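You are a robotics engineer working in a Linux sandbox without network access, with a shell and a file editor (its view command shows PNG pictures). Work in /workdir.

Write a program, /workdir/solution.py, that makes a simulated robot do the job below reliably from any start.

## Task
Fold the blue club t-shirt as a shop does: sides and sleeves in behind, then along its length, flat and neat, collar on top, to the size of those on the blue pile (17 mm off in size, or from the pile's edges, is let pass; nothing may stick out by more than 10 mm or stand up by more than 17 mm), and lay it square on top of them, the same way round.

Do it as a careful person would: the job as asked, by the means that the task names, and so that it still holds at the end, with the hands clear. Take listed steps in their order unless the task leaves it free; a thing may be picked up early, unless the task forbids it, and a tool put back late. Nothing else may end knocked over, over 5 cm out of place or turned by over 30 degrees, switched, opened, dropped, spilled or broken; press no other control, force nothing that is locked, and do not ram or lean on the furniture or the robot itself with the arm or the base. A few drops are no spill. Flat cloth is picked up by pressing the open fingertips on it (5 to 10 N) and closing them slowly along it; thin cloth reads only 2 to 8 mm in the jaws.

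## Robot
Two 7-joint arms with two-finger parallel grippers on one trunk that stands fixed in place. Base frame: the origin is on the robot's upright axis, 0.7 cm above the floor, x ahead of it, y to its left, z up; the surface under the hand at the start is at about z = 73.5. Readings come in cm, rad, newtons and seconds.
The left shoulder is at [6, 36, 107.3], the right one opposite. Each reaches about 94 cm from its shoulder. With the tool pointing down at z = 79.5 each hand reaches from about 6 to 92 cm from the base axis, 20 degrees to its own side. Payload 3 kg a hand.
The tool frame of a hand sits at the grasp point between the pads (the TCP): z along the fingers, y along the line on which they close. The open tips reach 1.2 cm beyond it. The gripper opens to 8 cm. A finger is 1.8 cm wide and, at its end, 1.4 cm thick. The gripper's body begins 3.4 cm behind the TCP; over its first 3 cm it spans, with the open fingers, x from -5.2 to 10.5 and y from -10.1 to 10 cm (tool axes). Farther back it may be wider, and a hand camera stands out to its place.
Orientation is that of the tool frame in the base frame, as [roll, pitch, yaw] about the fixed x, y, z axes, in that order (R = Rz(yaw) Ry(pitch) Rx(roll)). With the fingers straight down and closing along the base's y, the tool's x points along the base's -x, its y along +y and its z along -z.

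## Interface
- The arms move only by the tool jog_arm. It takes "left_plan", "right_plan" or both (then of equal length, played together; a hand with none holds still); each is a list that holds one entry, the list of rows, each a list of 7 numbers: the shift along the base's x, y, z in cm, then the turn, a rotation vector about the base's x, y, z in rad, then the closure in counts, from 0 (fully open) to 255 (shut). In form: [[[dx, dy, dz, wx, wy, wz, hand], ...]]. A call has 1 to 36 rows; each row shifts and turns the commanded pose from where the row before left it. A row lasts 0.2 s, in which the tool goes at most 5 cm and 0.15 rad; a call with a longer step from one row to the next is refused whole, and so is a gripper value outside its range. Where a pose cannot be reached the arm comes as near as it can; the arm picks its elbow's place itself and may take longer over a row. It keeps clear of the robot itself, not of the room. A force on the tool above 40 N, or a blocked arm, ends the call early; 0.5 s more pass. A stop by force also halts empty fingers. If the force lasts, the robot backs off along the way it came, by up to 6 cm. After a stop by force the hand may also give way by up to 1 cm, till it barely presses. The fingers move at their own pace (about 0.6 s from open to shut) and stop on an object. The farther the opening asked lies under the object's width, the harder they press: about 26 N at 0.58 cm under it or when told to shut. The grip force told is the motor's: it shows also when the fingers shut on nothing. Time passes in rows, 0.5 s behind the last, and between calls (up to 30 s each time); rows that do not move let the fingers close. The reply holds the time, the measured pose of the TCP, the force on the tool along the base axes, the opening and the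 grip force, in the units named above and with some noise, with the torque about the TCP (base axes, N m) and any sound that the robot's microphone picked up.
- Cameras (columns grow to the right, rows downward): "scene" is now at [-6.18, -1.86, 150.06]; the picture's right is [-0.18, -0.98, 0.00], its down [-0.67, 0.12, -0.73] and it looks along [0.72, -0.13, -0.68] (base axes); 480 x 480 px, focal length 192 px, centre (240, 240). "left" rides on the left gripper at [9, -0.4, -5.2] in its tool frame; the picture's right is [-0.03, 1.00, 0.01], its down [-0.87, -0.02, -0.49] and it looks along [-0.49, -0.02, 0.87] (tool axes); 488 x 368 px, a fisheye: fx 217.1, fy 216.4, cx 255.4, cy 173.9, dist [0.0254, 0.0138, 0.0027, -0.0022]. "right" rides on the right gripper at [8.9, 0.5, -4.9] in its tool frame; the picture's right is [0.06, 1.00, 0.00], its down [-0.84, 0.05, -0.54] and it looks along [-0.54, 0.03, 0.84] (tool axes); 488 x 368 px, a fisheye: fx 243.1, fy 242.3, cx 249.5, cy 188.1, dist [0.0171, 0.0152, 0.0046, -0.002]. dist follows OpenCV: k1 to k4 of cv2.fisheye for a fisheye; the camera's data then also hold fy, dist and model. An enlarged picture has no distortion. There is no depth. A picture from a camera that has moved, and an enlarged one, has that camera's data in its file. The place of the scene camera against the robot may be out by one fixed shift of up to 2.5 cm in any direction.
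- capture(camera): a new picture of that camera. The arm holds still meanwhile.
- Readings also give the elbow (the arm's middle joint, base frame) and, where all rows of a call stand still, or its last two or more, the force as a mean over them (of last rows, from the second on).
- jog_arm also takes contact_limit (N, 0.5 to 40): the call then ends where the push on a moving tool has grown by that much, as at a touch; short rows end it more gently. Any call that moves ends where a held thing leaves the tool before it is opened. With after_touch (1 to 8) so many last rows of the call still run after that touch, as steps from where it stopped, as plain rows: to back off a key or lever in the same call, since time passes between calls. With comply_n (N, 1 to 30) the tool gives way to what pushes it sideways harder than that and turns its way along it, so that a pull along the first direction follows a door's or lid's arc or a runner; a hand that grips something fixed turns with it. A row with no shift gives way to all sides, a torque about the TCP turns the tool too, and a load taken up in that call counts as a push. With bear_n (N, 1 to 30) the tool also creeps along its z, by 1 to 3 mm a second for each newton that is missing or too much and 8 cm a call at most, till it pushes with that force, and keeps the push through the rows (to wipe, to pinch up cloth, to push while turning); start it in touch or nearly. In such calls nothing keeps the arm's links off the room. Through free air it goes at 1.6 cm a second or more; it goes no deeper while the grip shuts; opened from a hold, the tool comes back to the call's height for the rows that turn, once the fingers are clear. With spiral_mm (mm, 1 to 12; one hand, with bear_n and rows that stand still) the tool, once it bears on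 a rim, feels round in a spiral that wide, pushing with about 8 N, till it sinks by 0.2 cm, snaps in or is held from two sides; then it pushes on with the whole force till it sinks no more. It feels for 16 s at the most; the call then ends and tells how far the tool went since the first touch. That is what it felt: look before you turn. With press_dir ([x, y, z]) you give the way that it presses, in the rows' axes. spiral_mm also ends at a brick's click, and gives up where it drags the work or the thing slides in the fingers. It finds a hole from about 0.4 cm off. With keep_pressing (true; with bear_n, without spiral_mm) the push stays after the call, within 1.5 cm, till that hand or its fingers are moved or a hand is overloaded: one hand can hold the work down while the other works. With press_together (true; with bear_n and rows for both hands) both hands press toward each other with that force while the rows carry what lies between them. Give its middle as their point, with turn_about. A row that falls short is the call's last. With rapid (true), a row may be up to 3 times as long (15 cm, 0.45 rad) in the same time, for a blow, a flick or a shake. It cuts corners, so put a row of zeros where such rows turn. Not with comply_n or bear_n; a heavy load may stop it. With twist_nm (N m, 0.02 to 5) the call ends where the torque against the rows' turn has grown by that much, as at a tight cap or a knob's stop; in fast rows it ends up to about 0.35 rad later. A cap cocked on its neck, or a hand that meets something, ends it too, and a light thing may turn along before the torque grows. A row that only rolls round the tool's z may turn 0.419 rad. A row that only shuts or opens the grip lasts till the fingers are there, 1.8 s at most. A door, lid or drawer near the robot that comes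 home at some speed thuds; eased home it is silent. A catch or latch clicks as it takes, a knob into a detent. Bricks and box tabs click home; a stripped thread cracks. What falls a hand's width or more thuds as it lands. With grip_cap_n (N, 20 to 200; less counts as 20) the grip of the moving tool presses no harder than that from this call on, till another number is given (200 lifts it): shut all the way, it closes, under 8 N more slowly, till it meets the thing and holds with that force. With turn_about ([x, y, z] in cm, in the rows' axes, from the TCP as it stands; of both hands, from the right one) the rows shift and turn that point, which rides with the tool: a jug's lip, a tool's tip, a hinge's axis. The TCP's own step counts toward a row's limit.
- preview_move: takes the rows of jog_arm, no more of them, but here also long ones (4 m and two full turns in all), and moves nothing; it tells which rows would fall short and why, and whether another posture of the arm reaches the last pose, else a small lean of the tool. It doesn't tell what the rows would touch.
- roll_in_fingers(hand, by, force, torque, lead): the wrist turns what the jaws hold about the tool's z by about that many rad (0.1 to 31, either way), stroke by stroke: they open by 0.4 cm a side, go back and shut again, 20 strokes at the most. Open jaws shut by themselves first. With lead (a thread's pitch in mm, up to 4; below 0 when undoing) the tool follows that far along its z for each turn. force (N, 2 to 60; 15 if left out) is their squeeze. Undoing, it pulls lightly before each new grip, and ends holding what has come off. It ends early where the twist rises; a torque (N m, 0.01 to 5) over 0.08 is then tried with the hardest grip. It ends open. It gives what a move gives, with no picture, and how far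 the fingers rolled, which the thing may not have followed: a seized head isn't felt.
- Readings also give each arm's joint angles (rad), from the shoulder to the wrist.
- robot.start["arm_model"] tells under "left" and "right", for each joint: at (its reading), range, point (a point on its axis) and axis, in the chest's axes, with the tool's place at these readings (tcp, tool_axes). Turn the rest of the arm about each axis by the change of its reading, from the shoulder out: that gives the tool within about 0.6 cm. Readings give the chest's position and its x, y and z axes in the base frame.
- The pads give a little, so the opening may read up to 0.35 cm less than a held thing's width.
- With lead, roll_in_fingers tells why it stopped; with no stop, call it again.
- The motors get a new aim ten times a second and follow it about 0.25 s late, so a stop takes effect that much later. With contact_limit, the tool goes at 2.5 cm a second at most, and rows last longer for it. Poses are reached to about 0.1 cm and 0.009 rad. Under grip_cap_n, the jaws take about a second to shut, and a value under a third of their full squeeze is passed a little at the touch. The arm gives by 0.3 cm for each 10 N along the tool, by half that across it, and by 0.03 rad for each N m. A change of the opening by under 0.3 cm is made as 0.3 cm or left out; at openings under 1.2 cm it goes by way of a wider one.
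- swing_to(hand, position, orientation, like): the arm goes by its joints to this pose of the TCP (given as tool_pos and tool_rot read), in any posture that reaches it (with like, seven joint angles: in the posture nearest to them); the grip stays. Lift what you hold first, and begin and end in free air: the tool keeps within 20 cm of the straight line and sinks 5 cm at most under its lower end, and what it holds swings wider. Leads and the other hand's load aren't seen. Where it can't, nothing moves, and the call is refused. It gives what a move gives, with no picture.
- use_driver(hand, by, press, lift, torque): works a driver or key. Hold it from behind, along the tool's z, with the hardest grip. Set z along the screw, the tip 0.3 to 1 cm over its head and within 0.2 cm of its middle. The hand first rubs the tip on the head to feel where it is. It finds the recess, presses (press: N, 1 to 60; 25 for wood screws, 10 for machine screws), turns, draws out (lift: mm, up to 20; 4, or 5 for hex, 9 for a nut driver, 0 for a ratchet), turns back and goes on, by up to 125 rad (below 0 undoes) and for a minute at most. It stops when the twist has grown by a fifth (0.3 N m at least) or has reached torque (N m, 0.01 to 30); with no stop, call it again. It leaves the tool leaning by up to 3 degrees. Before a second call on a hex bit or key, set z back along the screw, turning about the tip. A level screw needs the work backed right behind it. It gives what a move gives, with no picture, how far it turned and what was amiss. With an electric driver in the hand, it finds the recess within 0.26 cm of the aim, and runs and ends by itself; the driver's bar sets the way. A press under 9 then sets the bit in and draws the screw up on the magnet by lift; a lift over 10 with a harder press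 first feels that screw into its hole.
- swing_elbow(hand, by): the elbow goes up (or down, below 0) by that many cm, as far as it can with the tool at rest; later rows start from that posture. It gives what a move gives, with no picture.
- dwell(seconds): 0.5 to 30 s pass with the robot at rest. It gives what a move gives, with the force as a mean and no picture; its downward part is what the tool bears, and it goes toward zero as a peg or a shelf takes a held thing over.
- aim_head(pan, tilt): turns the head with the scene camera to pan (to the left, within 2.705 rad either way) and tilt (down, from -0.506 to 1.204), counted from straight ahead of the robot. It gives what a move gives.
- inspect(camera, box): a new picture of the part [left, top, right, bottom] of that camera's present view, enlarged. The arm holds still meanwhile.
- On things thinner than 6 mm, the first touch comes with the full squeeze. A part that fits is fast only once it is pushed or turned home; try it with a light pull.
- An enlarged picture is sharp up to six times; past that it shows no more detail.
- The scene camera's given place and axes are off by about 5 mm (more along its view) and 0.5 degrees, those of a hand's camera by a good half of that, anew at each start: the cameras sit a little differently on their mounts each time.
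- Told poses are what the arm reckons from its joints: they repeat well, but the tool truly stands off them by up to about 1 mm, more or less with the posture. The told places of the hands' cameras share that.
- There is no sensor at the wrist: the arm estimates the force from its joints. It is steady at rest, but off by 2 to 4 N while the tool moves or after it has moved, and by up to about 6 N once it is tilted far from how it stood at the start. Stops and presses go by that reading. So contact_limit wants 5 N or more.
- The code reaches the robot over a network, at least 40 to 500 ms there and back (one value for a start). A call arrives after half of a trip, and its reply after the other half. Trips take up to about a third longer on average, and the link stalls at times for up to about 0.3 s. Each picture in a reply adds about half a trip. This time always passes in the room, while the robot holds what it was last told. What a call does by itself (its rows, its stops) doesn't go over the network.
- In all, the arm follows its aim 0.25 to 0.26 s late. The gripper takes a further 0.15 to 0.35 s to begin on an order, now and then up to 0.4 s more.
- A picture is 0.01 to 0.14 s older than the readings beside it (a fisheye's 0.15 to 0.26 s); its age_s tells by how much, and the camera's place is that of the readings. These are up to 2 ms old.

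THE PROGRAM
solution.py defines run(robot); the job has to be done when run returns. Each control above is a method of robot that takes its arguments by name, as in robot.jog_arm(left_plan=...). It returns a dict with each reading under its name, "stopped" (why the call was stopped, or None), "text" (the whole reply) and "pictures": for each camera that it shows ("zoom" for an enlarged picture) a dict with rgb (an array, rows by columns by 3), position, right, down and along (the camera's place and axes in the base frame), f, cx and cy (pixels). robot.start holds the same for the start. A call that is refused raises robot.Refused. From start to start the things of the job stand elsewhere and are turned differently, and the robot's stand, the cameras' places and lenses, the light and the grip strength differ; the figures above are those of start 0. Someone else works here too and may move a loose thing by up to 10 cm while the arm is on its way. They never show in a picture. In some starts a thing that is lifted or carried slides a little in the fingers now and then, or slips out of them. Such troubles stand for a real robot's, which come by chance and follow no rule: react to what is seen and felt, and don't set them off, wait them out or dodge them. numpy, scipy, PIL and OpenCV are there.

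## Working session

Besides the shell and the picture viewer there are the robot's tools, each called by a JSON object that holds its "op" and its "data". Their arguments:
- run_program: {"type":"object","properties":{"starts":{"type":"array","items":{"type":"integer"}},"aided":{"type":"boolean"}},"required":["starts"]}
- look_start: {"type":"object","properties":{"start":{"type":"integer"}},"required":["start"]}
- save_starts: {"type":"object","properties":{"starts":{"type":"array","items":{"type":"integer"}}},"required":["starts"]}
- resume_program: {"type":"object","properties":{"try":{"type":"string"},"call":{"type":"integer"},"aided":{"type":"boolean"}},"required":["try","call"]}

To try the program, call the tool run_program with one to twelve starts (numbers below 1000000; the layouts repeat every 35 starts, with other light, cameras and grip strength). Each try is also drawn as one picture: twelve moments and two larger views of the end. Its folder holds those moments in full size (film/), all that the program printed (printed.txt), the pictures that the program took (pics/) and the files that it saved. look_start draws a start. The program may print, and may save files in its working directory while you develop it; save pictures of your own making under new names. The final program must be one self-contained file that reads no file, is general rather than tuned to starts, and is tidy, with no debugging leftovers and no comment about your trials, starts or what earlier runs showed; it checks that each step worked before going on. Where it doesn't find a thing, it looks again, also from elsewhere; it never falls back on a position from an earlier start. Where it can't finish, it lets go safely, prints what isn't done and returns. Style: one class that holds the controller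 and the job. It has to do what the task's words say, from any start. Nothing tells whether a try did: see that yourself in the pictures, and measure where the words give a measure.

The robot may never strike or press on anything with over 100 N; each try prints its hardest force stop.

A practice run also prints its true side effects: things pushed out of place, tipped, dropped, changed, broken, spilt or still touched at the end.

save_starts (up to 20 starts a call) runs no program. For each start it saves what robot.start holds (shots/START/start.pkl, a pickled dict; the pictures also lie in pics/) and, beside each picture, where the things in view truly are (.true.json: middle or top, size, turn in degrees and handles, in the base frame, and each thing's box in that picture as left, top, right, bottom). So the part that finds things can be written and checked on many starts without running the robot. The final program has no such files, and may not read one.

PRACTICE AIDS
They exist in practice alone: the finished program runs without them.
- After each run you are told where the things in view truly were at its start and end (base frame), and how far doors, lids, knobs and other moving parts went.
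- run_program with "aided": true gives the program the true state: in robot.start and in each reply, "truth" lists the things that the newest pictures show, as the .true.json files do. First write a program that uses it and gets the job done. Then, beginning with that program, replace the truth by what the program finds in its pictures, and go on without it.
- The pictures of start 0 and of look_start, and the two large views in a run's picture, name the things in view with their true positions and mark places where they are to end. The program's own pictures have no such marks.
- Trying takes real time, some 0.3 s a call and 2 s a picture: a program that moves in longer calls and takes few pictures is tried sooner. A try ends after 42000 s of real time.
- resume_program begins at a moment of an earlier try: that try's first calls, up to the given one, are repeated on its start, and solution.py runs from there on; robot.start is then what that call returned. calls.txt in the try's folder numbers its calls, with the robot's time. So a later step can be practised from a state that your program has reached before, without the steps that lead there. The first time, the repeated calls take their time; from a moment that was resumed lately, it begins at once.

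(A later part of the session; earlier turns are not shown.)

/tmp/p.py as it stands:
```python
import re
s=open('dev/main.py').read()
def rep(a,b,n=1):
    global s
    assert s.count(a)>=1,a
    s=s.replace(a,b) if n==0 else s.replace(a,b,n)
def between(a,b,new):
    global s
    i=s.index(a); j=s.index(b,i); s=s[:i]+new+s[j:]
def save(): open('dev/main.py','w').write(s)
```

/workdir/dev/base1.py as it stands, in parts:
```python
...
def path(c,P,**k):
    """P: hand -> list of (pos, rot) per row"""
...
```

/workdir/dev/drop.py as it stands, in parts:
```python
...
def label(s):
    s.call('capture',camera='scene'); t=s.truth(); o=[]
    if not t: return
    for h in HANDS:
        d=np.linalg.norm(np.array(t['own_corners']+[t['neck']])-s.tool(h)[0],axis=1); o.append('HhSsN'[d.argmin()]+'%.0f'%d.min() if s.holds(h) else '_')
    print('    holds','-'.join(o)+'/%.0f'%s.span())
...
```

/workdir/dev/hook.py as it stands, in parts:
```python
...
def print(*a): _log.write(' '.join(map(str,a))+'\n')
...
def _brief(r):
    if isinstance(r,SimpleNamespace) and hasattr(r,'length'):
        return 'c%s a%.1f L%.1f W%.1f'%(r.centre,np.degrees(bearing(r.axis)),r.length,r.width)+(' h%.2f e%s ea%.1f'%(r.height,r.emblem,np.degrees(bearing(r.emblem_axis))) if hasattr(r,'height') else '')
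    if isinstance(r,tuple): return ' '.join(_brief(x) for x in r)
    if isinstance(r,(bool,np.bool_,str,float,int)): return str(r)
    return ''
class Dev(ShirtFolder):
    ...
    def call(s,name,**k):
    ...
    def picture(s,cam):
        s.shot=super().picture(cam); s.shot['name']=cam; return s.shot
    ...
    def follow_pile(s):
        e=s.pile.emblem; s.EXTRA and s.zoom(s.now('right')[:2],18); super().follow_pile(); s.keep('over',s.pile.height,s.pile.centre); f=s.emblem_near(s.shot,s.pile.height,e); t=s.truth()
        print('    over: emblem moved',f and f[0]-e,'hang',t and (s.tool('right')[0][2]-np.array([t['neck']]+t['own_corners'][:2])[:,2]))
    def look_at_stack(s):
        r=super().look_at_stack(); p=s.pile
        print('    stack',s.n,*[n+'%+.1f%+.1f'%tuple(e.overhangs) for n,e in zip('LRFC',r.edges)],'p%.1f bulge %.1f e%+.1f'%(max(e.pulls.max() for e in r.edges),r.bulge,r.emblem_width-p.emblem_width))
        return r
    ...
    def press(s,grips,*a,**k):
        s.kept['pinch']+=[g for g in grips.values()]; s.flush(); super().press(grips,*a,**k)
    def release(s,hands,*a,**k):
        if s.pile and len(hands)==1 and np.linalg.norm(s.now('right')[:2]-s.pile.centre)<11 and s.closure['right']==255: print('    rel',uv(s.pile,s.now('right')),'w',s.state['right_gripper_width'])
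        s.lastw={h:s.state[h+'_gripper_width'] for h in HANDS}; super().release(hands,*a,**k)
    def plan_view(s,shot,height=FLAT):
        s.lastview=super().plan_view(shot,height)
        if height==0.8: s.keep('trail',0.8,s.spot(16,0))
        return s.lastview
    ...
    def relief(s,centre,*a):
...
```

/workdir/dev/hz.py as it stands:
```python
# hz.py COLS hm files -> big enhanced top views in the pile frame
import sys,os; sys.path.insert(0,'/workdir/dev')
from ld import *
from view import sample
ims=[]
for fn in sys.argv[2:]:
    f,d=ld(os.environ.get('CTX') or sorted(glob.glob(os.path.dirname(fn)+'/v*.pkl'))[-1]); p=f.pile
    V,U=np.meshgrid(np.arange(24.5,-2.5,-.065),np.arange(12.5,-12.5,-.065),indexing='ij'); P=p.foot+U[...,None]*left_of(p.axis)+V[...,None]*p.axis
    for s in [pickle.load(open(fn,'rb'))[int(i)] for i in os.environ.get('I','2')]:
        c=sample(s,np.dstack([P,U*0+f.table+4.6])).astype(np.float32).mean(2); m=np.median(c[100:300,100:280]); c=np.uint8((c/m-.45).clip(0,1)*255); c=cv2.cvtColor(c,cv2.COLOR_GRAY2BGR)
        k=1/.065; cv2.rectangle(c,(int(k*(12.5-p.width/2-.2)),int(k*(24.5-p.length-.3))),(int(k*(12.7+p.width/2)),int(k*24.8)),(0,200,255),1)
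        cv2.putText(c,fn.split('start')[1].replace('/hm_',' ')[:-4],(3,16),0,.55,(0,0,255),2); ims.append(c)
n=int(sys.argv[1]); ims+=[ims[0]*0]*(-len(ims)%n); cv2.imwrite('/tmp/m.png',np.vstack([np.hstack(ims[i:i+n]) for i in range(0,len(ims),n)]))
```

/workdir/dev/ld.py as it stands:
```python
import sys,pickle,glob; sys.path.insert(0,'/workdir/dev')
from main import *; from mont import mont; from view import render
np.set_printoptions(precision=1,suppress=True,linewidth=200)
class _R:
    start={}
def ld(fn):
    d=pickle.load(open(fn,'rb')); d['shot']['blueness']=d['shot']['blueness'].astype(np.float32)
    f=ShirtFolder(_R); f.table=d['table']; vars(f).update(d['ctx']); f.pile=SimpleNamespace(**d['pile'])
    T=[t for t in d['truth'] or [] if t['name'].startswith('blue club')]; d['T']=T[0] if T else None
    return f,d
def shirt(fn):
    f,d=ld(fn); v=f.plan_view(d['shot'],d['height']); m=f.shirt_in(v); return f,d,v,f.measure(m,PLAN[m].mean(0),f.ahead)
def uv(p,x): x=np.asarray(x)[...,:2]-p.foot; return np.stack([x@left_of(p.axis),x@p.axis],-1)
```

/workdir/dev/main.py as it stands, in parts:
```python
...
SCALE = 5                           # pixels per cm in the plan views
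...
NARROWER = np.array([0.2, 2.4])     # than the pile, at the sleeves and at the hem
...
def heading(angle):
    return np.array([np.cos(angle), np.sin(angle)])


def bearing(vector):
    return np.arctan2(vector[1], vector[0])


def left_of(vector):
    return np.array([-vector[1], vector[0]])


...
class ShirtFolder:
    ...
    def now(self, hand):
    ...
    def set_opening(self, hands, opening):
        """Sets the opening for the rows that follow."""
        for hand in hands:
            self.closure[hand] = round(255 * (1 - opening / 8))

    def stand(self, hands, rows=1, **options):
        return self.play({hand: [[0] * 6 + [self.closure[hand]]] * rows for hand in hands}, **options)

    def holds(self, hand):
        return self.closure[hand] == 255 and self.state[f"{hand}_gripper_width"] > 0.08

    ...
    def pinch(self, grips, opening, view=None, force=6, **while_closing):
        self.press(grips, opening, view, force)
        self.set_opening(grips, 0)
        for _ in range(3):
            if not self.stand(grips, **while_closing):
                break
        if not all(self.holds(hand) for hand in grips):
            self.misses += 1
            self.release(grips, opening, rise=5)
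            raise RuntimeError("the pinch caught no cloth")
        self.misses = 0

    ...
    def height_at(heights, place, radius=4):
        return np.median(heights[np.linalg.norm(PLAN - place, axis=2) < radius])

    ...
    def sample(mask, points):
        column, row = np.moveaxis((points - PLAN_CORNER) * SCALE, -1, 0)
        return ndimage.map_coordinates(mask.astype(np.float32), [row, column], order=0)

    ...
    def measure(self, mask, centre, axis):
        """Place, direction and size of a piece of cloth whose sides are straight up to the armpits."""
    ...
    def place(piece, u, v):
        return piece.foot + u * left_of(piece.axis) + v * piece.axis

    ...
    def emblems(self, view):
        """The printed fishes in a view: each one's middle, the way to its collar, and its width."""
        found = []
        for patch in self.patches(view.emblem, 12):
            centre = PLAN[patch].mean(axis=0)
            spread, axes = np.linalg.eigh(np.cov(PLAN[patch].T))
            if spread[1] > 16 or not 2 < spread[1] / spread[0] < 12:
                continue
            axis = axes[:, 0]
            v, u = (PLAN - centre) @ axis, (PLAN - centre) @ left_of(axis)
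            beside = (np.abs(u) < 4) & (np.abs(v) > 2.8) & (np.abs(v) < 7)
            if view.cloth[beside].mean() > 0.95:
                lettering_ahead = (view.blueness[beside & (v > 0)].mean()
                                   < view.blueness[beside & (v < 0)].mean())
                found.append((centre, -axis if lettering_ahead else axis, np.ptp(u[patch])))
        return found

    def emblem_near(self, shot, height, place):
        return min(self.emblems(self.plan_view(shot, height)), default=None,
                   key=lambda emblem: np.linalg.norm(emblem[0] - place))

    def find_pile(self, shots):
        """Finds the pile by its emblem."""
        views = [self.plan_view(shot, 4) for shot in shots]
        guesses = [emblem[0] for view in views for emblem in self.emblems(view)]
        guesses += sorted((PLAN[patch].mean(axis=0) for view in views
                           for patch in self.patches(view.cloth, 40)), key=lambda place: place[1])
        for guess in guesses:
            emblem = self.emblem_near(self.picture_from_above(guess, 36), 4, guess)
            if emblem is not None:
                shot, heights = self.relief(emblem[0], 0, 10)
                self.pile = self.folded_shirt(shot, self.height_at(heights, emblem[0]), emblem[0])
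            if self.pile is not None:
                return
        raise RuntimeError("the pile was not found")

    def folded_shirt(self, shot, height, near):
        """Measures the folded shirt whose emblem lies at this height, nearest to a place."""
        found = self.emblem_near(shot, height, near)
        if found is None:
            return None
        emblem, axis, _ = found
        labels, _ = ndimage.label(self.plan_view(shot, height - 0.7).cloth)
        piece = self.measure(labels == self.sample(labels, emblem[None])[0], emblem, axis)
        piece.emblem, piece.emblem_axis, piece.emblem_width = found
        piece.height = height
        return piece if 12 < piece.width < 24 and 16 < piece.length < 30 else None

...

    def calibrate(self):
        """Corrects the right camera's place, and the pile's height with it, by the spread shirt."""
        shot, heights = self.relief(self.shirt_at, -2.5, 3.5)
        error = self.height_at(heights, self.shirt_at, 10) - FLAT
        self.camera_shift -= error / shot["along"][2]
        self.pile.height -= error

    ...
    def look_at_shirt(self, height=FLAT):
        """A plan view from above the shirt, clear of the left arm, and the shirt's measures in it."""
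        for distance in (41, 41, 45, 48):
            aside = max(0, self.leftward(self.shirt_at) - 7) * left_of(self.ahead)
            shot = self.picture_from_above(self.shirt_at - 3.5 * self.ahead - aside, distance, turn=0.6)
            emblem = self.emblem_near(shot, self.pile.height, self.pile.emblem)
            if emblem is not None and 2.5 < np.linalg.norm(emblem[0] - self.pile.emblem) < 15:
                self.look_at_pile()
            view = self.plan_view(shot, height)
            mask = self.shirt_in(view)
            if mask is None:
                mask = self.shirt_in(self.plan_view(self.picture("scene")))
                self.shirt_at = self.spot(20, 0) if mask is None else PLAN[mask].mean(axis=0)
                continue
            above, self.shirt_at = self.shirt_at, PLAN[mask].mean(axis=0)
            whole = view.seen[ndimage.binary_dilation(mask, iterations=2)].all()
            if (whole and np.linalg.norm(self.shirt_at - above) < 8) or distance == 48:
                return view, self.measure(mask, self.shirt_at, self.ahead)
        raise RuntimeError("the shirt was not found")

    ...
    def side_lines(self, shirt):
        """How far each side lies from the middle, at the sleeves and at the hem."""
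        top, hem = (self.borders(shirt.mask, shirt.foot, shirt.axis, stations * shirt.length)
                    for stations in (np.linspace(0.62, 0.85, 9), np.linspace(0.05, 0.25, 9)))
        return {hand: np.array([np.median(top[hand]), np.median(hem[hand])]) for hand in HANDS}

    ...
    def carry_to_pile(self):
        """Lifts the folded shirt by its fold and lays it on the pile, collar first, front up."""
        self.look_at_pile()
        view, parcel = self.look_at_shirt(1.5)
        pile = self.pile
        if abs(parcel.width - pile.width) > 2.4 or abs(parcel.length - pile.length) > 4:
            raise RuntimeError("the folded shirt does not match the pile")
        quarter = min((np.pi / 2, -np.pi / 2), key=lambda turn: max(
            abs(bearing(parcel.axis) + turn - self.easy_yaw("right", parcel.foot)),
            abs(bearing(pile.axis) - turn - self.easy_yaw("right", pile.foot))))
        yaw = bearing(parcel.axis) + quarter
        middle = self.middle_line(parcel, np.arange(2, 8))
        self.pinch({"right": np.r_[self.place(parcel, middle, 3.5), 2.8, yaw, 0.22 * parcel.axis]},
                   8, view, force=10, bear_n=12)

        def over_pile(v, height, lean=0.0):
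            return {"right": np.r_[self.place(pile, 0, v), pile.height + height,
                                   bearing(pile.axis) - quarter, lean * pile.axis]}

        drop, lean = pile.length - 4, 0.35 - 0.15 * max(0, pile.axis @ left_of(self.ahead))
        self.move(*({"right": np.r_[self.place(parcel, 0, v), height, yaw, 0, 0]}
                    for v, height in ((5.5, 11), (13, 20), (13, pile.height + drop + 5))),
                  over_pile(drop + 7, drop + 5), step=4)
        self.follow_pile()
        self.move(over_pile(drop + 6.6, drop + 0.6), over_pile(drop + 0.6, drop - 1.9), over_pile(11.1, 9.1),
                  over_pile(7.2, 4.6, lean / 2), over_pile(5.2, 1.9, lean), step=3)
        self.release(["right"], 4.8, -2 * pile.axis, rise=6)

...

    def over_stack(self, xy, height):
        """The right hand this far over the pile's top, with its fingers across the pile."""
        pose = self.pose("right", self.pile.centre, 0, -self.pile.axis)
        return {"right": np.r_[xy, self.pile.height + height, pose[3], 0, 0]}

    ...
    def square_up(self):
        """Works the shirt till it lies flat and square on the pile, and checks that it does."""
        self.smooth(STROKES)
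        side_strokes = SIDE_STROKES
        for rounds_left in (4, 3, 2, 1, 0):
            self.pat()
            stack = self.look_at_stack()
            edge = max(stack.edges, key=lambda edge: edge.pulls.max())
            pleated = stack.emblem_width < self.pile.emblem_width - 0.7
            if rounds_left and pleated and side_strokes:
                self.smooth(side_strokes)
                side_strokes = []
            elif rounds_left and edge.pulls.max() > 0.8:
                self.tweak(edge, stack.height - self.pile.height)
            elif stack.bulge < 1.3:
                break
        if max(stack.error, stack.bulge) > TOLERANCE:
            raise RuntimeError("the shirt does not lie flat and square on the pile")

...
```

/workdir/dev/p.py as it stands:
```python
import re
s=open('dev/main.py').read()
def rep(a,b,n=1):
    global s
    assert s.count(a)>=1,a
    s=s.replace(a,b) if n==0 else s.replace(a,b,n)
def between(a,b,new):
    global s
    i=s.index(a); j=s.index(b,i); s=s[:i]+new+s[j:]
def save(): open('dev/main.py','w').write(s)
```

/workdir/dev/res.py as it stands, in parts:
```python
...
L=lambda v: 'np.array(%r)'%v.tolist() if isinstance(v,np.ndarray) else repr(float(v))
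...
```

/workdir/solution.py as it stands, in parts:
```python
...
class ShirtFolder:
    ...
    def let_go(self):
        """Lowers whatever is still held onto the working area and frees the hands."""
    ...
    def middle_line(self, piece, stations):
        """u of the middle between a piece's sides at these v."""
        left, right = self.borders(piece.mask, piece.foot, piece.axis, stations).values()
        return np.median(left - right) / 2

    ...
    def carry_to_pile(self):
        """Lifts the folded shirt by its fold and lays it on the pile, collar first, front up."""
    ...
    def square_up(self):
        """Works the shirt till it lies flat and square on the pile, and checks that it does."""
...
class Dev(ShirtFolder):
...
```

```bash
cd /workdir; for r in runs/04[5-9]_* runs/05*; do [ -f $r/log.txt ] || continue; awk -v r=${r#runs/} '/^carry_to_pile/{c=1;s=""} c&&/passed its limit/{s="STOP"} c&&/pinch/{n=$2; sub(/.* r \[/,""); printf "%s %s [%s %s", r,n,$0,s; c=0; while((getline l < ("runs/" r "/arm.txt"))>0){split(l,a," "); if(a[1]==n-1||a[1]==n-2&&s!=""){sub(/.*\| /,"",l); sub(/e\[[^]]*\]/,"",l); x=l; break}}; print " " x}' $r/log.txt; done | sed 's/_start/:/; s/lean0\.2[0-9] //; s/ dt [0-9.]*//' | tr -s ' ' | tail -48
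```

```text
049:82 231 [62.4 5.8 1.8] F6 w0.90 STOP [62.1 5.7 2.2 1.6 0.2 -0. ] q[ 0.5 0.9 0.1 1.7 -0.4 0.5 -0.6]
049:89 211 [62.6 -1.6 1.8] F12 w0.87 [62.3 -1.7 2.3 -1.6 0.2 -0. ] q[ 1.1 0.9 -0.5 1.8 0.6 0.4 1.9]
049:90 205 [62.9 0.7 1.8] F13 w0.96 [62.5 0.8 2.4 1.5 0.2 -0. ] q[ 0.5 0.8 0. 1.8 -0.4 0.4 -0.6]
049:93 193 [64.2 4.4 1.8] F13 w1.02 [63.8 4.3 2.3 1.5 0.2 -0. ] q[ 0.5 0.8 0.1 1.7 -0.4 0.5 -0.6]
050:120 229 [62.7 8.8 1.7] F12 w0.88 [62.3 8.7 2.3 -1.6 0.2 0. ] q[ 1.3 1.1 -0.7 1.6 0.7 0.6 1.9]
050:121 230 [62.2 6.9 1.8] F12 w0.88 [61.7 6.9 2.3 -1.5 0.2 0. ] q[ 1.1 0.9 -0.5 1.7 0.5 0.5 1.9]
050:122 229 [60.9 15.4 1.6] F12 w0.82 [60.5 15.4 2.3 1.7 0.2 0. ] q[ 0.8 1. 0. 1.4 -0.2 0.6 -0.8]
050:124 232 [63.3 -1.5 1.9] F12 w0.96 [62.8 -1.5 2.4 -1.7 0.2 -0. ] q[ 1.1 0.9 -0.5 1.8 0.6 0.4 1.9]
050:125 205 [62.6 0.4 1.7] F12 w0.86 [62.1 0.5 2.3 1.5 0.2 -0. ] q[ 0.6 0.8 0. 1.8 -0.4 0.4 -0.6]
050:125 509 [62.6 1. 1.9] F11 w1.22 [62.2 1. 2.3 1.5 0.2 -0. ] q[ 0.4 0.8 0.2 1.8 -0.6 0.4 -0.5]
050:126 255 [63.8 2.7 1.8] F10 w1.00 [63.4 2.6 2.3 -1.5 0.2 0. ] q[ 1. 0.9 -0.4 1.7 0.5 0.5 1.8]
050:127 205 [61.1 12.4 1.6] F13 w0.74 [60.8 12.3 2.2 1.8 0.2 0.1] q[ 0.6 0.9 0.1 1.5 -0.3 0.5 -0.8]
050:128 231 [62.4 3.5 1.8] F12 w1.12 [62. 3.5 2.3 1.4 0.2 -0. ] q[ 0.5 0.8 0.1 1.7 -0.5 0.5 -0.4]
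050:129 227 [62.6 2.2 1.6] F11 w0.77 [62.4 2.2 2.3 1.5 0.2 -0. ] q[ 0.4 0.8 0.2 1.7 -0.6 0.5 -0.4]
054:130 196 [63.1 7.2 1.8] F12 w1.09 [62.8 7.2 2.4 -1.6 0.2 0. ] q[ 1.2 1. -0.6 1.6 0.6 0.6 1.9]
054:131 230 [63.3 -9.6 1.9] F13 w0.84 [62.8 -9.7 2.5 1.4 0.2 -0. ] q[ 0.4 0.7 0. 2. -0.4 0.3 -0.6]
054:132 242 [60.2 20.2 1.8] F13 w0.72 [59.8 20. 2.3 1.8 0.2 0. ] q[ 0.9 1.1 -0.1 1.2 -0.1 0.6 -0.9]
054:133 200 [61.5 10.5 1.7] F13 w0.68 [61. 10.4 2.3 1.7 0.2 0. ] q[ 0.9 0.9 -0.2 1.6 0.1 0.5 -1. ]
054:134 261 [62.9 3.5 1.8] F12 w1.13 [62.5 3.5 2.3 1.5 0.2 -0. ] q[ 0.5 0.8 0.1 1.7 -0.5 0.5 -0.5]
054:135 199 [63. 1.1 1.7] F12 w0.87 [62.7 1.1 2.3 1.6 0.2 0. ] q[ 0.6 0.8 -0. 1.8 -0.2 0.4 -0.8]
054:136 227 [64.4 -4.7 1.9] F13 w0.87 [63.9 -4.8 2.2 1.5 0.2 -0. ] q[ 0.4 0.8 0.1 1.9 -0.4 0.4 -0.6]
054:137 232 [62.7 12.7 2. ] F13 w1.06 [62.2 12.6 2.4 1.7 0.2 0. ] q[ 0.9 1. -0.2 1.5 0.1 0.6 -1. ]
054:139 222 [64.5 0.4 1.8] F11 w0.81 [64. 0.3 2.3 1.7 0.2 0. ] q[ 0.5 0.8 0.1 1.8 -0.4 0.4 -0.9]
054:140 240 [62.5 1.7 2.1] F12 w1.54 [62. 1.7 2.4 1.6 0.2 0. ] q[ 0.5 0.8 0.1 1.8 -0.5 0.4 -0.7]
054:142 189 [64.7 -0.3 2. ] F16 w1.04 [64.1 -0.5 2.3 1.7 0.2 0. ] q[ 0.5 0.8 0.1 1.8 -0.3 0.4 -0.9]
055:132 243 [59.7 19. 1.8] F12 w0.78 [59.3 18.8 2.4 1.8 0.2 0.1] q[ 0.8 1. 0.1 1.3 -0.3 0.6 -0.8]
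055:138 203 [62.7 -0.4 1.7] F12 w0.86 [62.2 -0.5 2.3 1.7 0.2 0. ] q[ 0.7 0.8 -0.1 1.9 -0. 0.3 -1. ]
055:143 232 [62.1 8.5 1.7] F2 w2.11 STOP [62. 8.4 2.3 1.5 0.2 -0. ] q[ 0.6 0.9 0.1 1.6 -0.4 0.6 -0.5]
055:144 232 [61.8 11.5 1.7] F12 w0.90 [61.3 11.3 2.3 1.8 0.2 0. ] q[ 0.7 0.9 0.1 1.6 -0.3 0.5 -0.8]
055:145 200 [62.9 4.4 1.7] F11 w1.00 [62.3 4.4 2.2 1.6 0.2 0. ] q[ 0.6 0.8 0. 1.7 -0.3 0.4 -0.8]
055:148 225 [62.6 6.5 1.9] F14 w0.90 [62.2 6.4 2.3 1.5 0.2 -0. ] q[ 0.6 0.9 0.1 1.6 -0.4 0.5 -0.6]
055:152 204 [62.2 5.8 1.7] F11 w0.61 [61.7 5.8 2.2 1.6 0.2 0. ] q[ 0.6 0.9 0.1 1.7 -0.4 0.5 -0.6]
055:153 201 [62.6 -1.5 1.8] F12 w1.20 [62.3 -1.4 2.4 1.4 0.2 -0. ] q[ 0.3 0.8 0.2 1.8 -0.7 0.5 -0.3]
055:154 207 [62.1 13.7 1.6] F11 w0.76 [61.7 13.6 2.3 -1.5 0.2 0. ] q[ 1.2 1.1 -0.6 1.4 0.6 0.7 2. ]
055:157 201 [60.2 17.2 1.7] F13 w0.90 [59.9 17.1 2.2 1.8 0.2 0. ] q[ 0.6 1. 0.2 1.4 -0.4 0.6 -0.8]
055:159 205 [62.5 -1.1 1.8] F13 w0.84 [62. -1.1 2.3 -1.7 0.2 -0. ] q[ 1.2 0.9 -0.6 1.8 0.7 0.5 1.9]
055:162 206 [62.8 12.8 1.8] F12 w0.84 [62.6 12.7 2.4 1.8 0.2 0. ] q[ 0.9 1. -0.2 1.5 0.1 0.5 -1.1]
057:163 205 [63.3 4.3 1.8] F3 w0.91 STOP [63.1 4.3 2.3 1.4 0.2 -0. ] q[ 0.5 0.8 0.1 1.7 -0.5 0.5 -0.5]
057:165 226 [62.9 8.3 1.8] F14 w0.87 [62.4 8.1 2.3 -1.5 0.2 0. ] q[ 1.2 1.1 -0.7 1.6 0.8 0.6 1.8]
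057:166 259 [62.3 -9. 1.7] F8 w0.90 STOP [62. -9.2 2.3 1.4 0.2 -0. ] q[ 0.5 0.7 -0.1 2. -0.3 0.3 -0.6]
057:167 222 [60.8 18.4 2. ] F14 w1.51 [60.4 18.1 2.4 1.9 0.2 0.1] q[ 0.7 1. 0.1 1.3 -0.3 0.6 -0.9]
057:168 200 [61.1 10.8 1.8] F12 w0.90 [60.7 10.6 2.3 1.7 0.2 0. ] q[ 0.9 0.9 -0.2 1.6 0.1 0.5 -1. ]
057:169 235 [63.5 3.3 1.9] F13 w1.12 [63.1 3.1 2.4 1.5 0.2 -0. ] q[ 0.5 0.8 0.1 1.7 -0.4 0.5 -0.6]
057:170 201 [62.3 -0.9 1.9] F13 w0.95 [61.9 -1. 2.3 1.6 0.2 0. ] q[ 0.6 0.8 -0.1 1.9 -0.2 0.3 -0.8]
057:171 201 [64.5 -3. 2.1] F12 w1.03 [64. -3.1 2.6 1.4 0.2 -0. ] q[ 0.6 0.8 -0. 1.8 -0.3 0.4 -0.6]
057:172 205 [62.1 13.2 1.7] F11 w1.01 [61.6 13.1 2.2 1.7 0.2 0. ] q[ 0.7 1. 0.1 1.5 -0.4 0.6 -0.7]
057:173 204 [61.9 -0. 1.8] F4 w0.54 STOP [61.8 0. 2.3 1.6 0.2 -0. ] q[ 0.6 0.8 -0.1 1.8 -0.2 0.4 -0.8]
057:174 185 [63.6 3.4 1.8] F13 w1.14 [63.2 3.3 2.3 1.8 0.2 0. ] q[ 0.6 0.8 0. 1.7 -0.3 0.4 -0.9]
```

```bash
cd /workdir; ls runs/057_start164/*.pkl | head -22 | xargs -n1 basename | tr '\n' ' '; python3 dev/view.py 4 380 runs/057_start164/v1[1-3]_*.pkl runs/057_start166/v*_over.pkl
```

```text
hm_01_.pkl hm_02_.pkl hm_03_.pkl v01_pile.pkl v02_shirt.pkl v03_trail.pkl v04_shirt.pkl v05_shirt.pkl v06_shirt.pkl v07_shirt.pkl v08_shirt.pkl v09_shirt.pkl v10_pile.pkl v11_shirt.pkl v12_shirt.pkl v13_shirt.pkl v14_shirt.pkl v15_shirt.pkl v16_shirt.pkl v17_shirt.pkl v18_shirt.pkl v19_shirt.pkl 
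```

View /tmp/m.png

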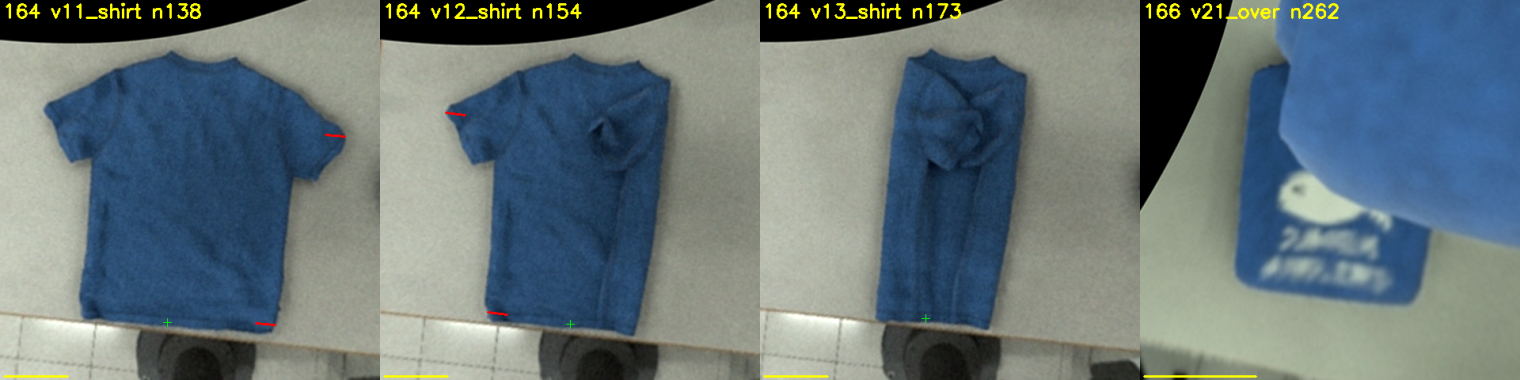

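```bash
cd /workdir; cat > dev/sw.py <<'E'
# widths at sleeves/mid/hem after each side fold, against what was wanted
import sys; sys.path.insert(0,'dev')
from ld import *
from multiprocessing import Pool
def one(r):
  try:
    fs=sorted(glob.glob(r+'/v*.pkl')); i=[k for k,x in enumerate(fs) if x.endswith('pile.pkl')][1]
    f,d,v,s0=shirt(fs[i+1]); _,_,_,s1=shirt(fs[i+2]); _,_,_,s2=shirt(fs[i+3])
    w=(f.pile.width-NARROWER)/2; l0=f.side_lines(s0); l1=f.side_lines(s1); l2=f.side_lines(s2)
    e1=l1['right']+l1['left'][1]-s0.width/2-w
    return '%s W0 %.1f hem0 %.1f e1 %s strip %s mid %.1f'%(r[6:8]+':'+r[-3:],s0.width,l0['left'][1]+l0['right'][1],e1,l2['left']+l2['right']-2*w,s2.width-f.pile.width)
  except Exception as e: return r+' -'
with Pool(8) as P: print(*P.map(one,sorted(sum((glob.glob('runs/%s_*'%n) for n in sys.argv[1:]),[]))),sep='\n')
E
python3 dev/sw.py 055 057; grep -h "stack" runs/057_start1{65,67,68,69,70,71,72,74}/log.txt; grep -c "setback\|Trying" runs/057*/log.txt | tr '\n' ' '
```

```text
55:132 W0 31.2 hem0 31.0 e1 [13.3  7.6] strip [13.9  8.1] mid 7.1
55:138 W0 31.4 hem0 31.5 e1 [0.6 1.2] strip [0.6 1.4] mid -0.7
55:143 W0 31.3 hem0 31.1 e1 [0.5 1. ] strip [0.8 1.4] mid -0.4
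55:144 W0 31.5 hem0 31.5 e1 [0.  1.1] strip [1.  0.3] mid -1.6
55:145 W0 31.5 hem0 31.5 e1 [0.6 1.6] strip [0.1 1.2] mid -1.0
55:148 W0 31.7 hem0 32.0 e1 [-0.9  0. ] strip [-0.9  1. ] mid -1.3
55:152 W0 31.6 hem0 31.8 e1 [-0.3  0.3] strip [0.6 1.5] mid -0.2
55:153 W0 31.8 hem0 31.9 e1 [0.1 0.6] strip [0.8 2. ] mid -0.0
55:154 W0 31.5 hem0 31.5 e1 [-0.4  0.3] strip [1.2 1.7] mid -0.1
55:157 W0 31.8 hem0 31.5 e1 [-0.5 -0.3] strip [1.2 1.1] mid -0.4
55:159 W0 31.5 hem0 31.4 e1 [-0.3 -0.1] strip [0.7 1.3] mid -0.9
55:162 W0 30.1 hem0 28.8 e1 [0.4 0.5] strip [1.2 1.8] mid 0.2
57:163 W0 31.4 hem0 31.2 e1 [-0.2  0.1] strip [0.4 1.6] mid -0.4
57:164 W0 31.4 hem0 31.4 e1 [0.5 1. ] strip [2.  2.8] mid 1.1
57:165 W0 31.8 hem0 32.0 e1 [-0.9  0.2] strip [0.2 1.6] mid -0.6
57:166 W0 31.8 hem0 31.9 e1 [-0.8 -0.4] strip [-0.   0.3] mid -1.2
57:167 W0 31.6 hem0 31.7 e1 [0.2 1.7] strip [-0.   0.9] mid -1.3
57:168 W0 31.7 hem0 31.6 e1 [-0.7  0. ] strip [0.5 0.7] mid -0.6
57:169 W0 31.4 hem0 31.2 e1 [0.1 1.3] strip [0.5 1.4] mid -0.4
57:170 W0 32.0 hem0 32.1 e1 [-0.3  0.5] strip [-1.2 -0.2] mid -2.3
57:171 W0 31.6 hem0 31.5 e1 [-0.5  0.1] strip [0.4 0.4] mid -1.3
57:172 W0 31.8 hem0 31.6 e1 [-0.2  0.7] strip [0.8 0.6] mid -1.2
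57:173 W0 31.8 hem0 31.9 e1 [-0.   0.3] strip [1.2 1.7] mid -0.1
57:174 W0 31.9 hem0 31.7 e1 [-1.2 -1.1] strip [1.1 0.7] mid -0.9
    stack 260 L+0.4-0.2 R-0.8-0.9 F-0.3-0.5 C+0.8+0.7 p0.6 bulge 0.8 e+0.3
    stack 253 L-0.1-1.1 R+1.1+1.2 F+1.1-0.0 C+0.4+0.5 p1.2 bulge 1.0 e-0.1
    stack 275 L+0.1+0.2 R+1.1+0.1 F+1.1-0.1 C+0.5+0.5 p0.5 bulge 1.2 e-0.3
    stack 231 L+0.7+0.8 R-0.4-0.9 F-0.6-0.1 C+0.4+0.0 p0.8 bulge 0.7 e+0.1
    stack 251 L+0.3+0.2 R+0.2-0.1 F-0.5-0.1 C+0.9+0.5 p0.7 bulge 0.5 e-0.1
    stack 266 L-0.5-0.9 R+0.6+1.4 F+0.8+0.5 C+0.1+0.2 p1.2 bulge 1.2 e-0.1
    stack 232 L-1.1-1.1 R+0.2+1.4 F+1.5+1.6 C-0.7-0.1 p1.3 bulge 1.0 e-0.1
    stack 230 L+0.1-0.6 R+0.5+0.5 F+1.4+2.1 C-1.2-1.0 p1.5 bulge 0.7 e+0.0
    stack 234 L-0.3-0.4 R+0.6+0.4 F+0.7-0.0 C-0.1-0.0 p0.5 bulge 1.1 e+0.1
    stack 216 L+0.6+0.1 R-0.4+0.9 F+0.3-0.9 C+0.5+1.1 p1.0 bulge 0.7 e+0.2
runs/057_start163/log.txt:0 runs/057_start164/log.txt:5 runs/057_start165/log.txt:0 runs/057_start166/log.txt:0 runs/057_start167/log.txt:0 runs/057_start168/log.txt:0 runs/057_start169/log.txt:0 runs/057_start170/log.txt:0 runs/057_start171/log.txt:0 runs/057_start172/log.txt:0 runs/057_start173/log.txt:0 runs/057_start174/log.txt:0 
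```

```bash
cd /workdir; sed -n 196,212p runs/057_start173/calls.txt | tr '\n' ';'; grep -E "^(20[0-9]|210) " runs/057_start173/arm.txt | sed 's/wall.*| / /; s/ e\[.*//'; ls runs/057_start173/film; python3 dev/hz.py 4 runs/057_start173/hm_0[34]*.pkl runs/057_start166/hm_03*.pkl runs/057_start163/hm_03*.pkl; cat dev/res.py
```

```text
196 365.9 s dwell;197 366.1 s capture;198 369.2 s jog_arm;199 370.6 s dwell;200 370.8 s capture;201 373.4 s jog_arm;202 375.1 s jog_arm;203 376.4 s jog_arm;204 377.9 s jog_arm;205 384.2 s jog_arm;206 385.6 s dwell;207 385.8 s capture;208 389.4 s jog_arm;209 391.2 s jog_arm;210 392.3 s jog_arm;211 394.2 s jog_arm;212 396.1 s jog_arm;201 jog_a t373.4  [61.5 -0.1  2.9  1.6  0.2  0. ]
202 jog_a t375.1  [61.8  0.   2.3  1.6  0.2 -0. ]
203 jog_a t376.4  [61.8 -0.   2.1  1.6  0.2 -0. ]
204 jog_a t377.9  [61.9 -0.   1.8  1.6  0.2 -0. ]
205 jog_a t384.2  [ 66.3 -36.3  26.   -1.2   0.   -0. ]
208 jog_a t389.4  [ 47.8 -43.    5.2  -1.2   0.3   0.1]
209 jog_a t391.2  [ 47.8 -43.    5.2  -1.2   0.3   0.1]
210 jog_a t392.3  [ 45.9 -43.7  11.2  -1.2   0.3   0.1]
00_0s.png
01_23s.png
02_47s.png
03_74s.png
04_102s.png
05_135s.png
06_174s.png
07_221s.png
08_276s.png
09_343s.png
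10_427s.png
11_494s.png
# usage: res.py ctx.pkl < body   -> builds solution.py that restores ctx and runs body(d)
import sys,pickle,numpy as np,textwrap
d=pickle.load(open(sys.argv[1],'rb'))
L=lambda v: 'np.array(%r)'%v.tolist() if isinstance(v,np.ndarray) else repr(float(v))
s=open('dev/main.py').read()+open('dev/hook.py').read()
s+='def body(d):\n'+textwrap.indent(sys.stdin.read(),'    ')
s+='\ndef run(robot):\n    d=Dev(robot); d.table=%r\n'%float(d['table'])
for k,v in d['ctx'].items(): s+='    d.%s=%s\n'%(k,L(v))
s+='    d.pile=SimpleNamespace(%s)\n'%','.join('%s=%s'%(k,L(v)) for k,v in d['pile'].items())
s+='''    d.state.setdefault('arm_model',{h:{'range':[[-3.648,2.077]]*7} for h in HANDS})
    for h in HANDS: d.closure[h]=255 if d.state[h+'_gripper_force']>5 else max(0,round(255*(1-d.state[h+'_gripper_width']/8)))
    go(d,lambda:body(d))
'''
open('solution.py','w').write(s)
```

View /tmp/m.png

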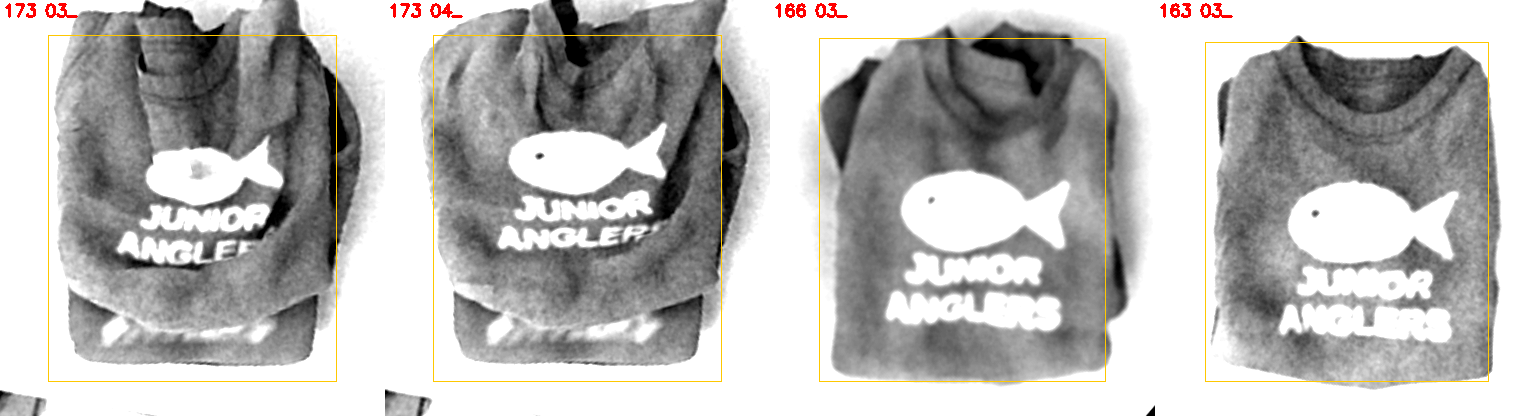

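```bash
cd /workdir; ls runs/057_start173/v1[4-9]* | xargs -n1 basename | tr '\n' ' '; python3 dev/res.py $(ls runs/057_start173/v*_over.pkl) <<'E'
def show(t): print(t,'t%.1f'%d.state['t'],d.now('right')[:3].round(2).tolist(),'F',np.array(d.state['right_force']),'w',d.state['right_gripper_width'],d.state['right_gripper_force'])
show('start'); d.set_opening(['right'],0)
r=d.call('jog_arm',right_plan=[[[0]*6+[255]]],bear_n=12); print(r['text'][:600]); show('closed')
d.pile=None
E
```

```text
v14_shirt.pkl v15_pile.pkl v16_shirt.pkl v17_over.pkl v18_stack.pkl 
```

{"op": "resume_program", "data": {"try": "057_start173", "call": 202}}

```text
start 173: the program ran to its end; ended at 376 s after 1 calls; force stops 1, the hardest at 40 N; side effects: club tee is still touched; picture: runs/058_start173/film.png
truly, at the start (base frame, cm): blue club t-shirt middle [57.6, 6.7, 76.5], its own corners (two of the hem, then the upper outer ends) [[59.4, 6.0, 74.1], [56.3, 11.8, 74.1], [54.2, 15.5, 74.5], [63.9, -0.9, 74.0]], the middle of its top edge [58.1, 18.2, 74.1], 24% lying open; folded club t-shirt middle [53.3, -40.9, 76.9]; folded club t-shirt middle [53.0, -41.7, 74.9]; pink leader spool middle [48.8, 43.1, 75.8], turned -71.0 degrees; red spare spool middle [40.2, 44.3, 75.8], turned -41.0 degrees; blue washer tub middle [34.3, 41.6, 75.9], turned -99.0 degrees; green cleaner bottle middle [54.4, 54.7, 78.5], turned -36.0 degrees
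truly, at the end (base frame, cm): blue club t-shirt middle [68.3, -0.1, 75.1], its own corners (two of the hem, then the upper outer ends) [[78.1, -0.9, 74.4], [77.6, 1.5, 74.3], [70.5, -1.1, 76.3], [70.9, 0.2, 75.3]], the middle of its top edge [79.1, 0.2, 74.1], 27% lying open; pink leader spool middle [48.8, 43.1, 75.8], turned -71.0 degrees; green cleaner bottle middle [54.4, 54.7, 78.5], turned -36.0 degrees; red spare spool middle [40.2, 44.3, 75.8], turned -41.0 degrees; white swab tube middle [59.0, 59.1, 77.5], turned -92.0 degrees; amber oil dropper middle [47.5, 58.6, 78.2], turned -112.0 degrees; purple wax stick middle [41.6, 54.1, 76.7], turned -65.0 degrees; blue washer tub middle [34.3, 41.6, 75.9], turned -99.0 degrees; folded club t-shirt middle [53.3, -40.9, 76.9]; yellow grease jar middle [35.4, 57.2, 75.9], turned -66.0 degrees; folded club t-shirt middle [53.0, -41.7, 74.9]; orange bearing carton middle [29.1, 51.1, 76.0], turned -75.0 degrees
```

```bash
cd /workdir; cat runs/058*/log.txt | cut -c1-600
```

```text
start t375.1 [61.76, -0.02, 2.35] F [-3.1 -3.4  9.4] w 7.99 0.1
      > 1 jog_arm stopped in row 1 (right hand): the force on the tool passed its limit at 40 N (the readings are from after the stop); the commande
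t: 376.4
left_tool_pos: [58.56, 36.57, 103.85]
left_tool_rot: [3.14, -0.002, 1.73]
left_force: [0.0, 0.0, -1.6]
left_torque: [0.11, 0.08, -0.15]
left_gripper_width: 3.65
left_gripper_force: 0.1
left_joint angles: [-0.171, -0.031, 0.161, 2.194, 0.005, 0.976, -1.426]
left_elbow: [13.3, 35.88, 139.09]
right_tool_pos: [61.81, -0.05, 76.09]
right_tool_rot: [-2.932, -0.004, -1.575]
right_force: [0.6, -0.2, 0.3]
right_torque: [0.03, 0.07, 0.09]
right_gripper_width: 3.0
right_gripper_force: 0.1
right_joint angles: [0.637, 0.773, -0.065, 1.845, -0.213, 0.36, -0.778]
right_elbow: [28.8, -19.8, 124.11]
r
closed t376.4 [61.81, -0.05, 2.15] F [ 0.6 -0.2  0.3] w 3.0 0.1
end n1 t376 real21
```

```bash
cd /workdir; python3 - <<'E'
exec(open('dev/p.py').read())
rep('''each one's middle, the way to its collar, and its width."""''','''each one's middle, the way to its collar, and its size."""''')
rep('''                found.append((centre, -axis if lettering_ahead else axis, np.ptp(u[patch])))''',
'''                found.append(SimpleNamespace(centre=centre, axis=-axis if lettering_ahead else axis,
                                             width=np.ptp(u[patch]), area=patch.sum() / SCALE ** 2))''')
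rep('np.linalg.norm(emblem[0] - place)','np.linalg.norm(emblem.centre - place)')
rep('[emblem[0] for view','[emblem.centre for view')
rep('self.relief(emblem[0], 0, 10)','self.relief(emblem.centre, 0, 10)')
rep('self.height_at(heights, emblem[0]), emblem[0])','self.height_at(heights, emblem.centre), emblem.centre)')
between('''        found = self.emblem_near(shot, height, near)
''','''        return piece if 12''','''        emblem = self.emblem_near(shot, height, near)
        if emblem is None:
            return None
        labels, _ = ndimage.label(self.plan_view(shot, height - 0.7).cloth)
        piece = self.measure(labels == self.sample(labels, emblem.centre[None])[0], emblem.centre, emblem.axis)
        piece.emblem, piece.height = emblem, height
''')
rep('''            emblem = self.emblem_near(shot, self.pile.height, self.pile.emblem)
            if emblem is not None and 2.5 < np.linalg.norm(emblem[0] - self.pile.emblem) < 15:
''','''            if self.moved_emblem(shot) is not None:
''')
rep('''    def calibrate(self):''','''    def moved_emblem(self, shot):
        """The pile's emblem, if a picture shows the whole of it in a new place."""
        known = self.pile.emblem
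        emblem = self.emblem_near(shot, self.pile.height, known.centre)
        whole = emblem is not None and emblem.area > 0.75 * known.area
        return emblem if whole and 2.5 < np.linalg.norm(emblem.centre - known.centre) < 15 else None

    def calibrate(self):''')
between('''        pile = self.pile
        found = self.emblem_near(self.picture("right")''','''    def over_stack''','''        pile, emblem = self.pile, self.moved_emblem(self.picture("right"))
        if emblem is not None:
            turn = heading(bearing(emblem.axis) - bearing(pile.emblem.axis))
            turn = np.array([turn, left_of(turn)])
            pile.centre, pile.foot = emblem.centre + ([pile.centre, pile.foot] - pile.emblem.centre) @ turn
            pile.axis, pile.emblem = pile.axis @ turn, emblem

''')
rep('stack.emblem_width < self.pile.emblem_width - 0.7','stack.emblem.width < self.pile.emblem.width - 0.7')
between('''        self.press(grips, opening, view, force)
        self.set_opening(grips, 0)
''','''        if not all(self.holds(hand) for hand in grips):
            self.misses''','''        """Pinches up flat cloth; where the fingers jam, they stroke it flat and press more lightly."""
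        for share in (1, 0.9, 0.8, 0.65):
            self.press(grips, opening, view if share == 1 else None, share * force)
            self.set_opening(grips, 0)
            if not self.stand(grips, **while_closing):
                break
            self.release(grips, opening, rise=5)
''')
save()
E
python3 - <<'E'
import re
p='/workdir/dev/hook.py'; s=open(p).read()
s=s.replace("r.height,r.emblem,np.degrees(bearing(r.emblem_axis))","r.height,r.emblem.centre,r.emblem.area")
s=s.replace("e=s.pile.emblem;","e=s.pile.emblem.centre;").replace("f and f[0]-e,","f and (f.centre-e,round(f.area/s.pile.emblem.area,2)),").replace("r.emblem_width-p.emblem_width","r.emblem.width-p.emblem.width")
open(p,'w').write(s)
p='/workdir/dev/res.py'; s=open(p).read()
s=s.replace("L=lambda v: ","from types import SimpleNamespace as S\nP=d['pile']\nif not isinstance(P['emblem'],S): P['emblem']=S(centre=P['emblem'],axis=P.pop('emblem_axis'),width=P.pop('emblem_width',9.5),area=26.)\nL=lambda v: 'SimpleNamespace(%s)'%','.join('%s=%s'%(k,L(x)) for k,x in vars(v).items()) if isinstance(v,S) else ")
open(p,'w').write(s)
E
grep -n "emblem\[\|emblem_axis\|emblem_width\|found\[" dev/main.py
cat > /tmp/t.py <<'E'
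import sys; sys.path.insert(0,'/workdir/dev')
from ld import *
from multiprocessing import Pool
def one(r):
  try:
    fs=sorted(glob.glob(r+'/v*.pkl')); o=[x for x in fs if x.endswith('over.pkl')][0]; p=[x for x in fs if x.endswith('pile.pkl') and x<o][-1]; sh=[x for x in fs if x.endswith('shirt.pkl') and x<o][-1]
    f,d=ld(p); e0=f.emblem_near(d['shot'],f.pile.height,f.pile.emblem); out='%.0f'%e0.area
    for x in (o,sh):
        _,d=ld(x); e=f.emblem_near(d['shot'],f.pile.height,e0.centre); out+=' -' if e is None else ' %.2f/%.1f'%(e.area/e0.area,np.linalg.norm(e.centre-e0.centre))
    return out
  except Exception as e: return '?'
with Pool(8) as P: print(*P.map(one,sorted(glob.glob('/workdir/runs/05[457]_*'))),sep=' | ')
E
python3 /tmp/t.py
```

```text
26 1.05/0.3 0.92/0.3 | 29 0.98/0.5 0.91/0.8 | 28 1.03/0.5 0.92/0.3 | 29 0.98/0.7 0.92/0.1 | 30 0.97/0.5 0.93/0.4 | 29 0.49/1.9 0.94/0.4 | 28 0.96/0.5 0.94/0.8 | 30 1.00/0.9 0.96/0.7 | ? | 30 0.98/0.7 0.95/0.4 | 30 0.98/0.3 0.95/0.5 | 27 - 0.92/0.1 | 28 1.02/0.5 0.93/0.4 | 29 1.00/0.2 - | 29 0.98/0.0 - | 29 0.97/0.6 0.92/0.8 | 30 0.99/0.3 0.98/0.2 | 29 0.99/0.3 0.93/0.4 | 28 0.97/0.4 - | 30 0.98/0.6 0.91/0.4 | 30 0.99/0.2 0.91/0.7 | 28 0.97/0.3 0.91/0.4 | 30 0.99/0.2 0.94/0.2 | 30 0.88/0.9 0.90/1.0 | 28 1.01/0.4 - | ? | 28 1.04/0.3 0.95/0.3 | 28 0.64/1.8 0.92/0.9 | 29 0.62/1.5 0.91/0.3 | 30 0.99/0.2 0.95/0.2 | 29 0.93/1.0 0.92/0.9 | 27 1.01/0.6 0.96/0.4 | 30 0.78/0.2 0.95/1.0 | 30 0.98/0.3 0.91/0.1 | 29 0.99/0.2 0.90/0.2 | 29 1.01/0.9 0.96/0.1
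```

```bash
cd /workdir; cat > dev/repinch.py <<'E'
# repinch.py RUN -> body that goes on with the carry from the pressed state
import sys; sys.path.insert(0,'dev')
from ld import *
fs=sorted(glob.glob(sys.argv[1]+'/v*.pkl')); o=[x for x in fs if x.endswith('over.pkl')][0]
f,d,v,p=shirt([x for x in fs if x.endswith('shirt.pkl') and x<o][-1])
print('''P=SimpleNamespace(foot=np.array(%r),axis=np.array(%r),width=%r,length=%r)
d.look_at_pile=lambda:None; d.look_at_shirt=lambda h:(None,P); d.middle_line=lambda *a:%r
d.picture=lambda c:Dev.picture(d,c); d.kept=dict(pinch=[],tag='x')
def first(*a): del d.press
d.press=first; del d.picture
d.carry_to_pile(); d.square_up(); d.let_go()'''%(p.foot.tolist(),p.axis.tolist(),float(p.width),float(p.length),float(f.middle_line(p,np.arange(2,8)))))
E
sed -i 's/area=26\./area=29./' dev/res.py; python3 dev/repinch.py runs/057_start173 | python3 dev/res.py runs/057_start173/v15_pile.pkl; tail -22 solution.py | cut -c1-200 | head -9
```

```text
def uv(p,x): x=np.asarray(x)[...,:2]-p.foot; return np.stack([x@left_of(p.axis),x@p.axis],-1)
def body(d):
    P=SimpleNamespace(foot=np.array([58.13708563499871, 0.18222225569331607]),axis=np.array([0.9999606486574136, -0.0088713659965236]),width=18.799999237060547,length=21.799999237060547)
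    d.look_at_pile=lambda:None; d.look_at_shirt=lambda h:(None,P); d.middle_line=lambda *a:-0.09999990463256836
    d.picture=lambda c:Dev.picture(d,c); d.kept=dict(pinch=[],tag='x')
    def first(*a): del d.press
    d.press=first; del d.picture
    d.carry_to_pile(); d.square_up(); d.let_go()
```

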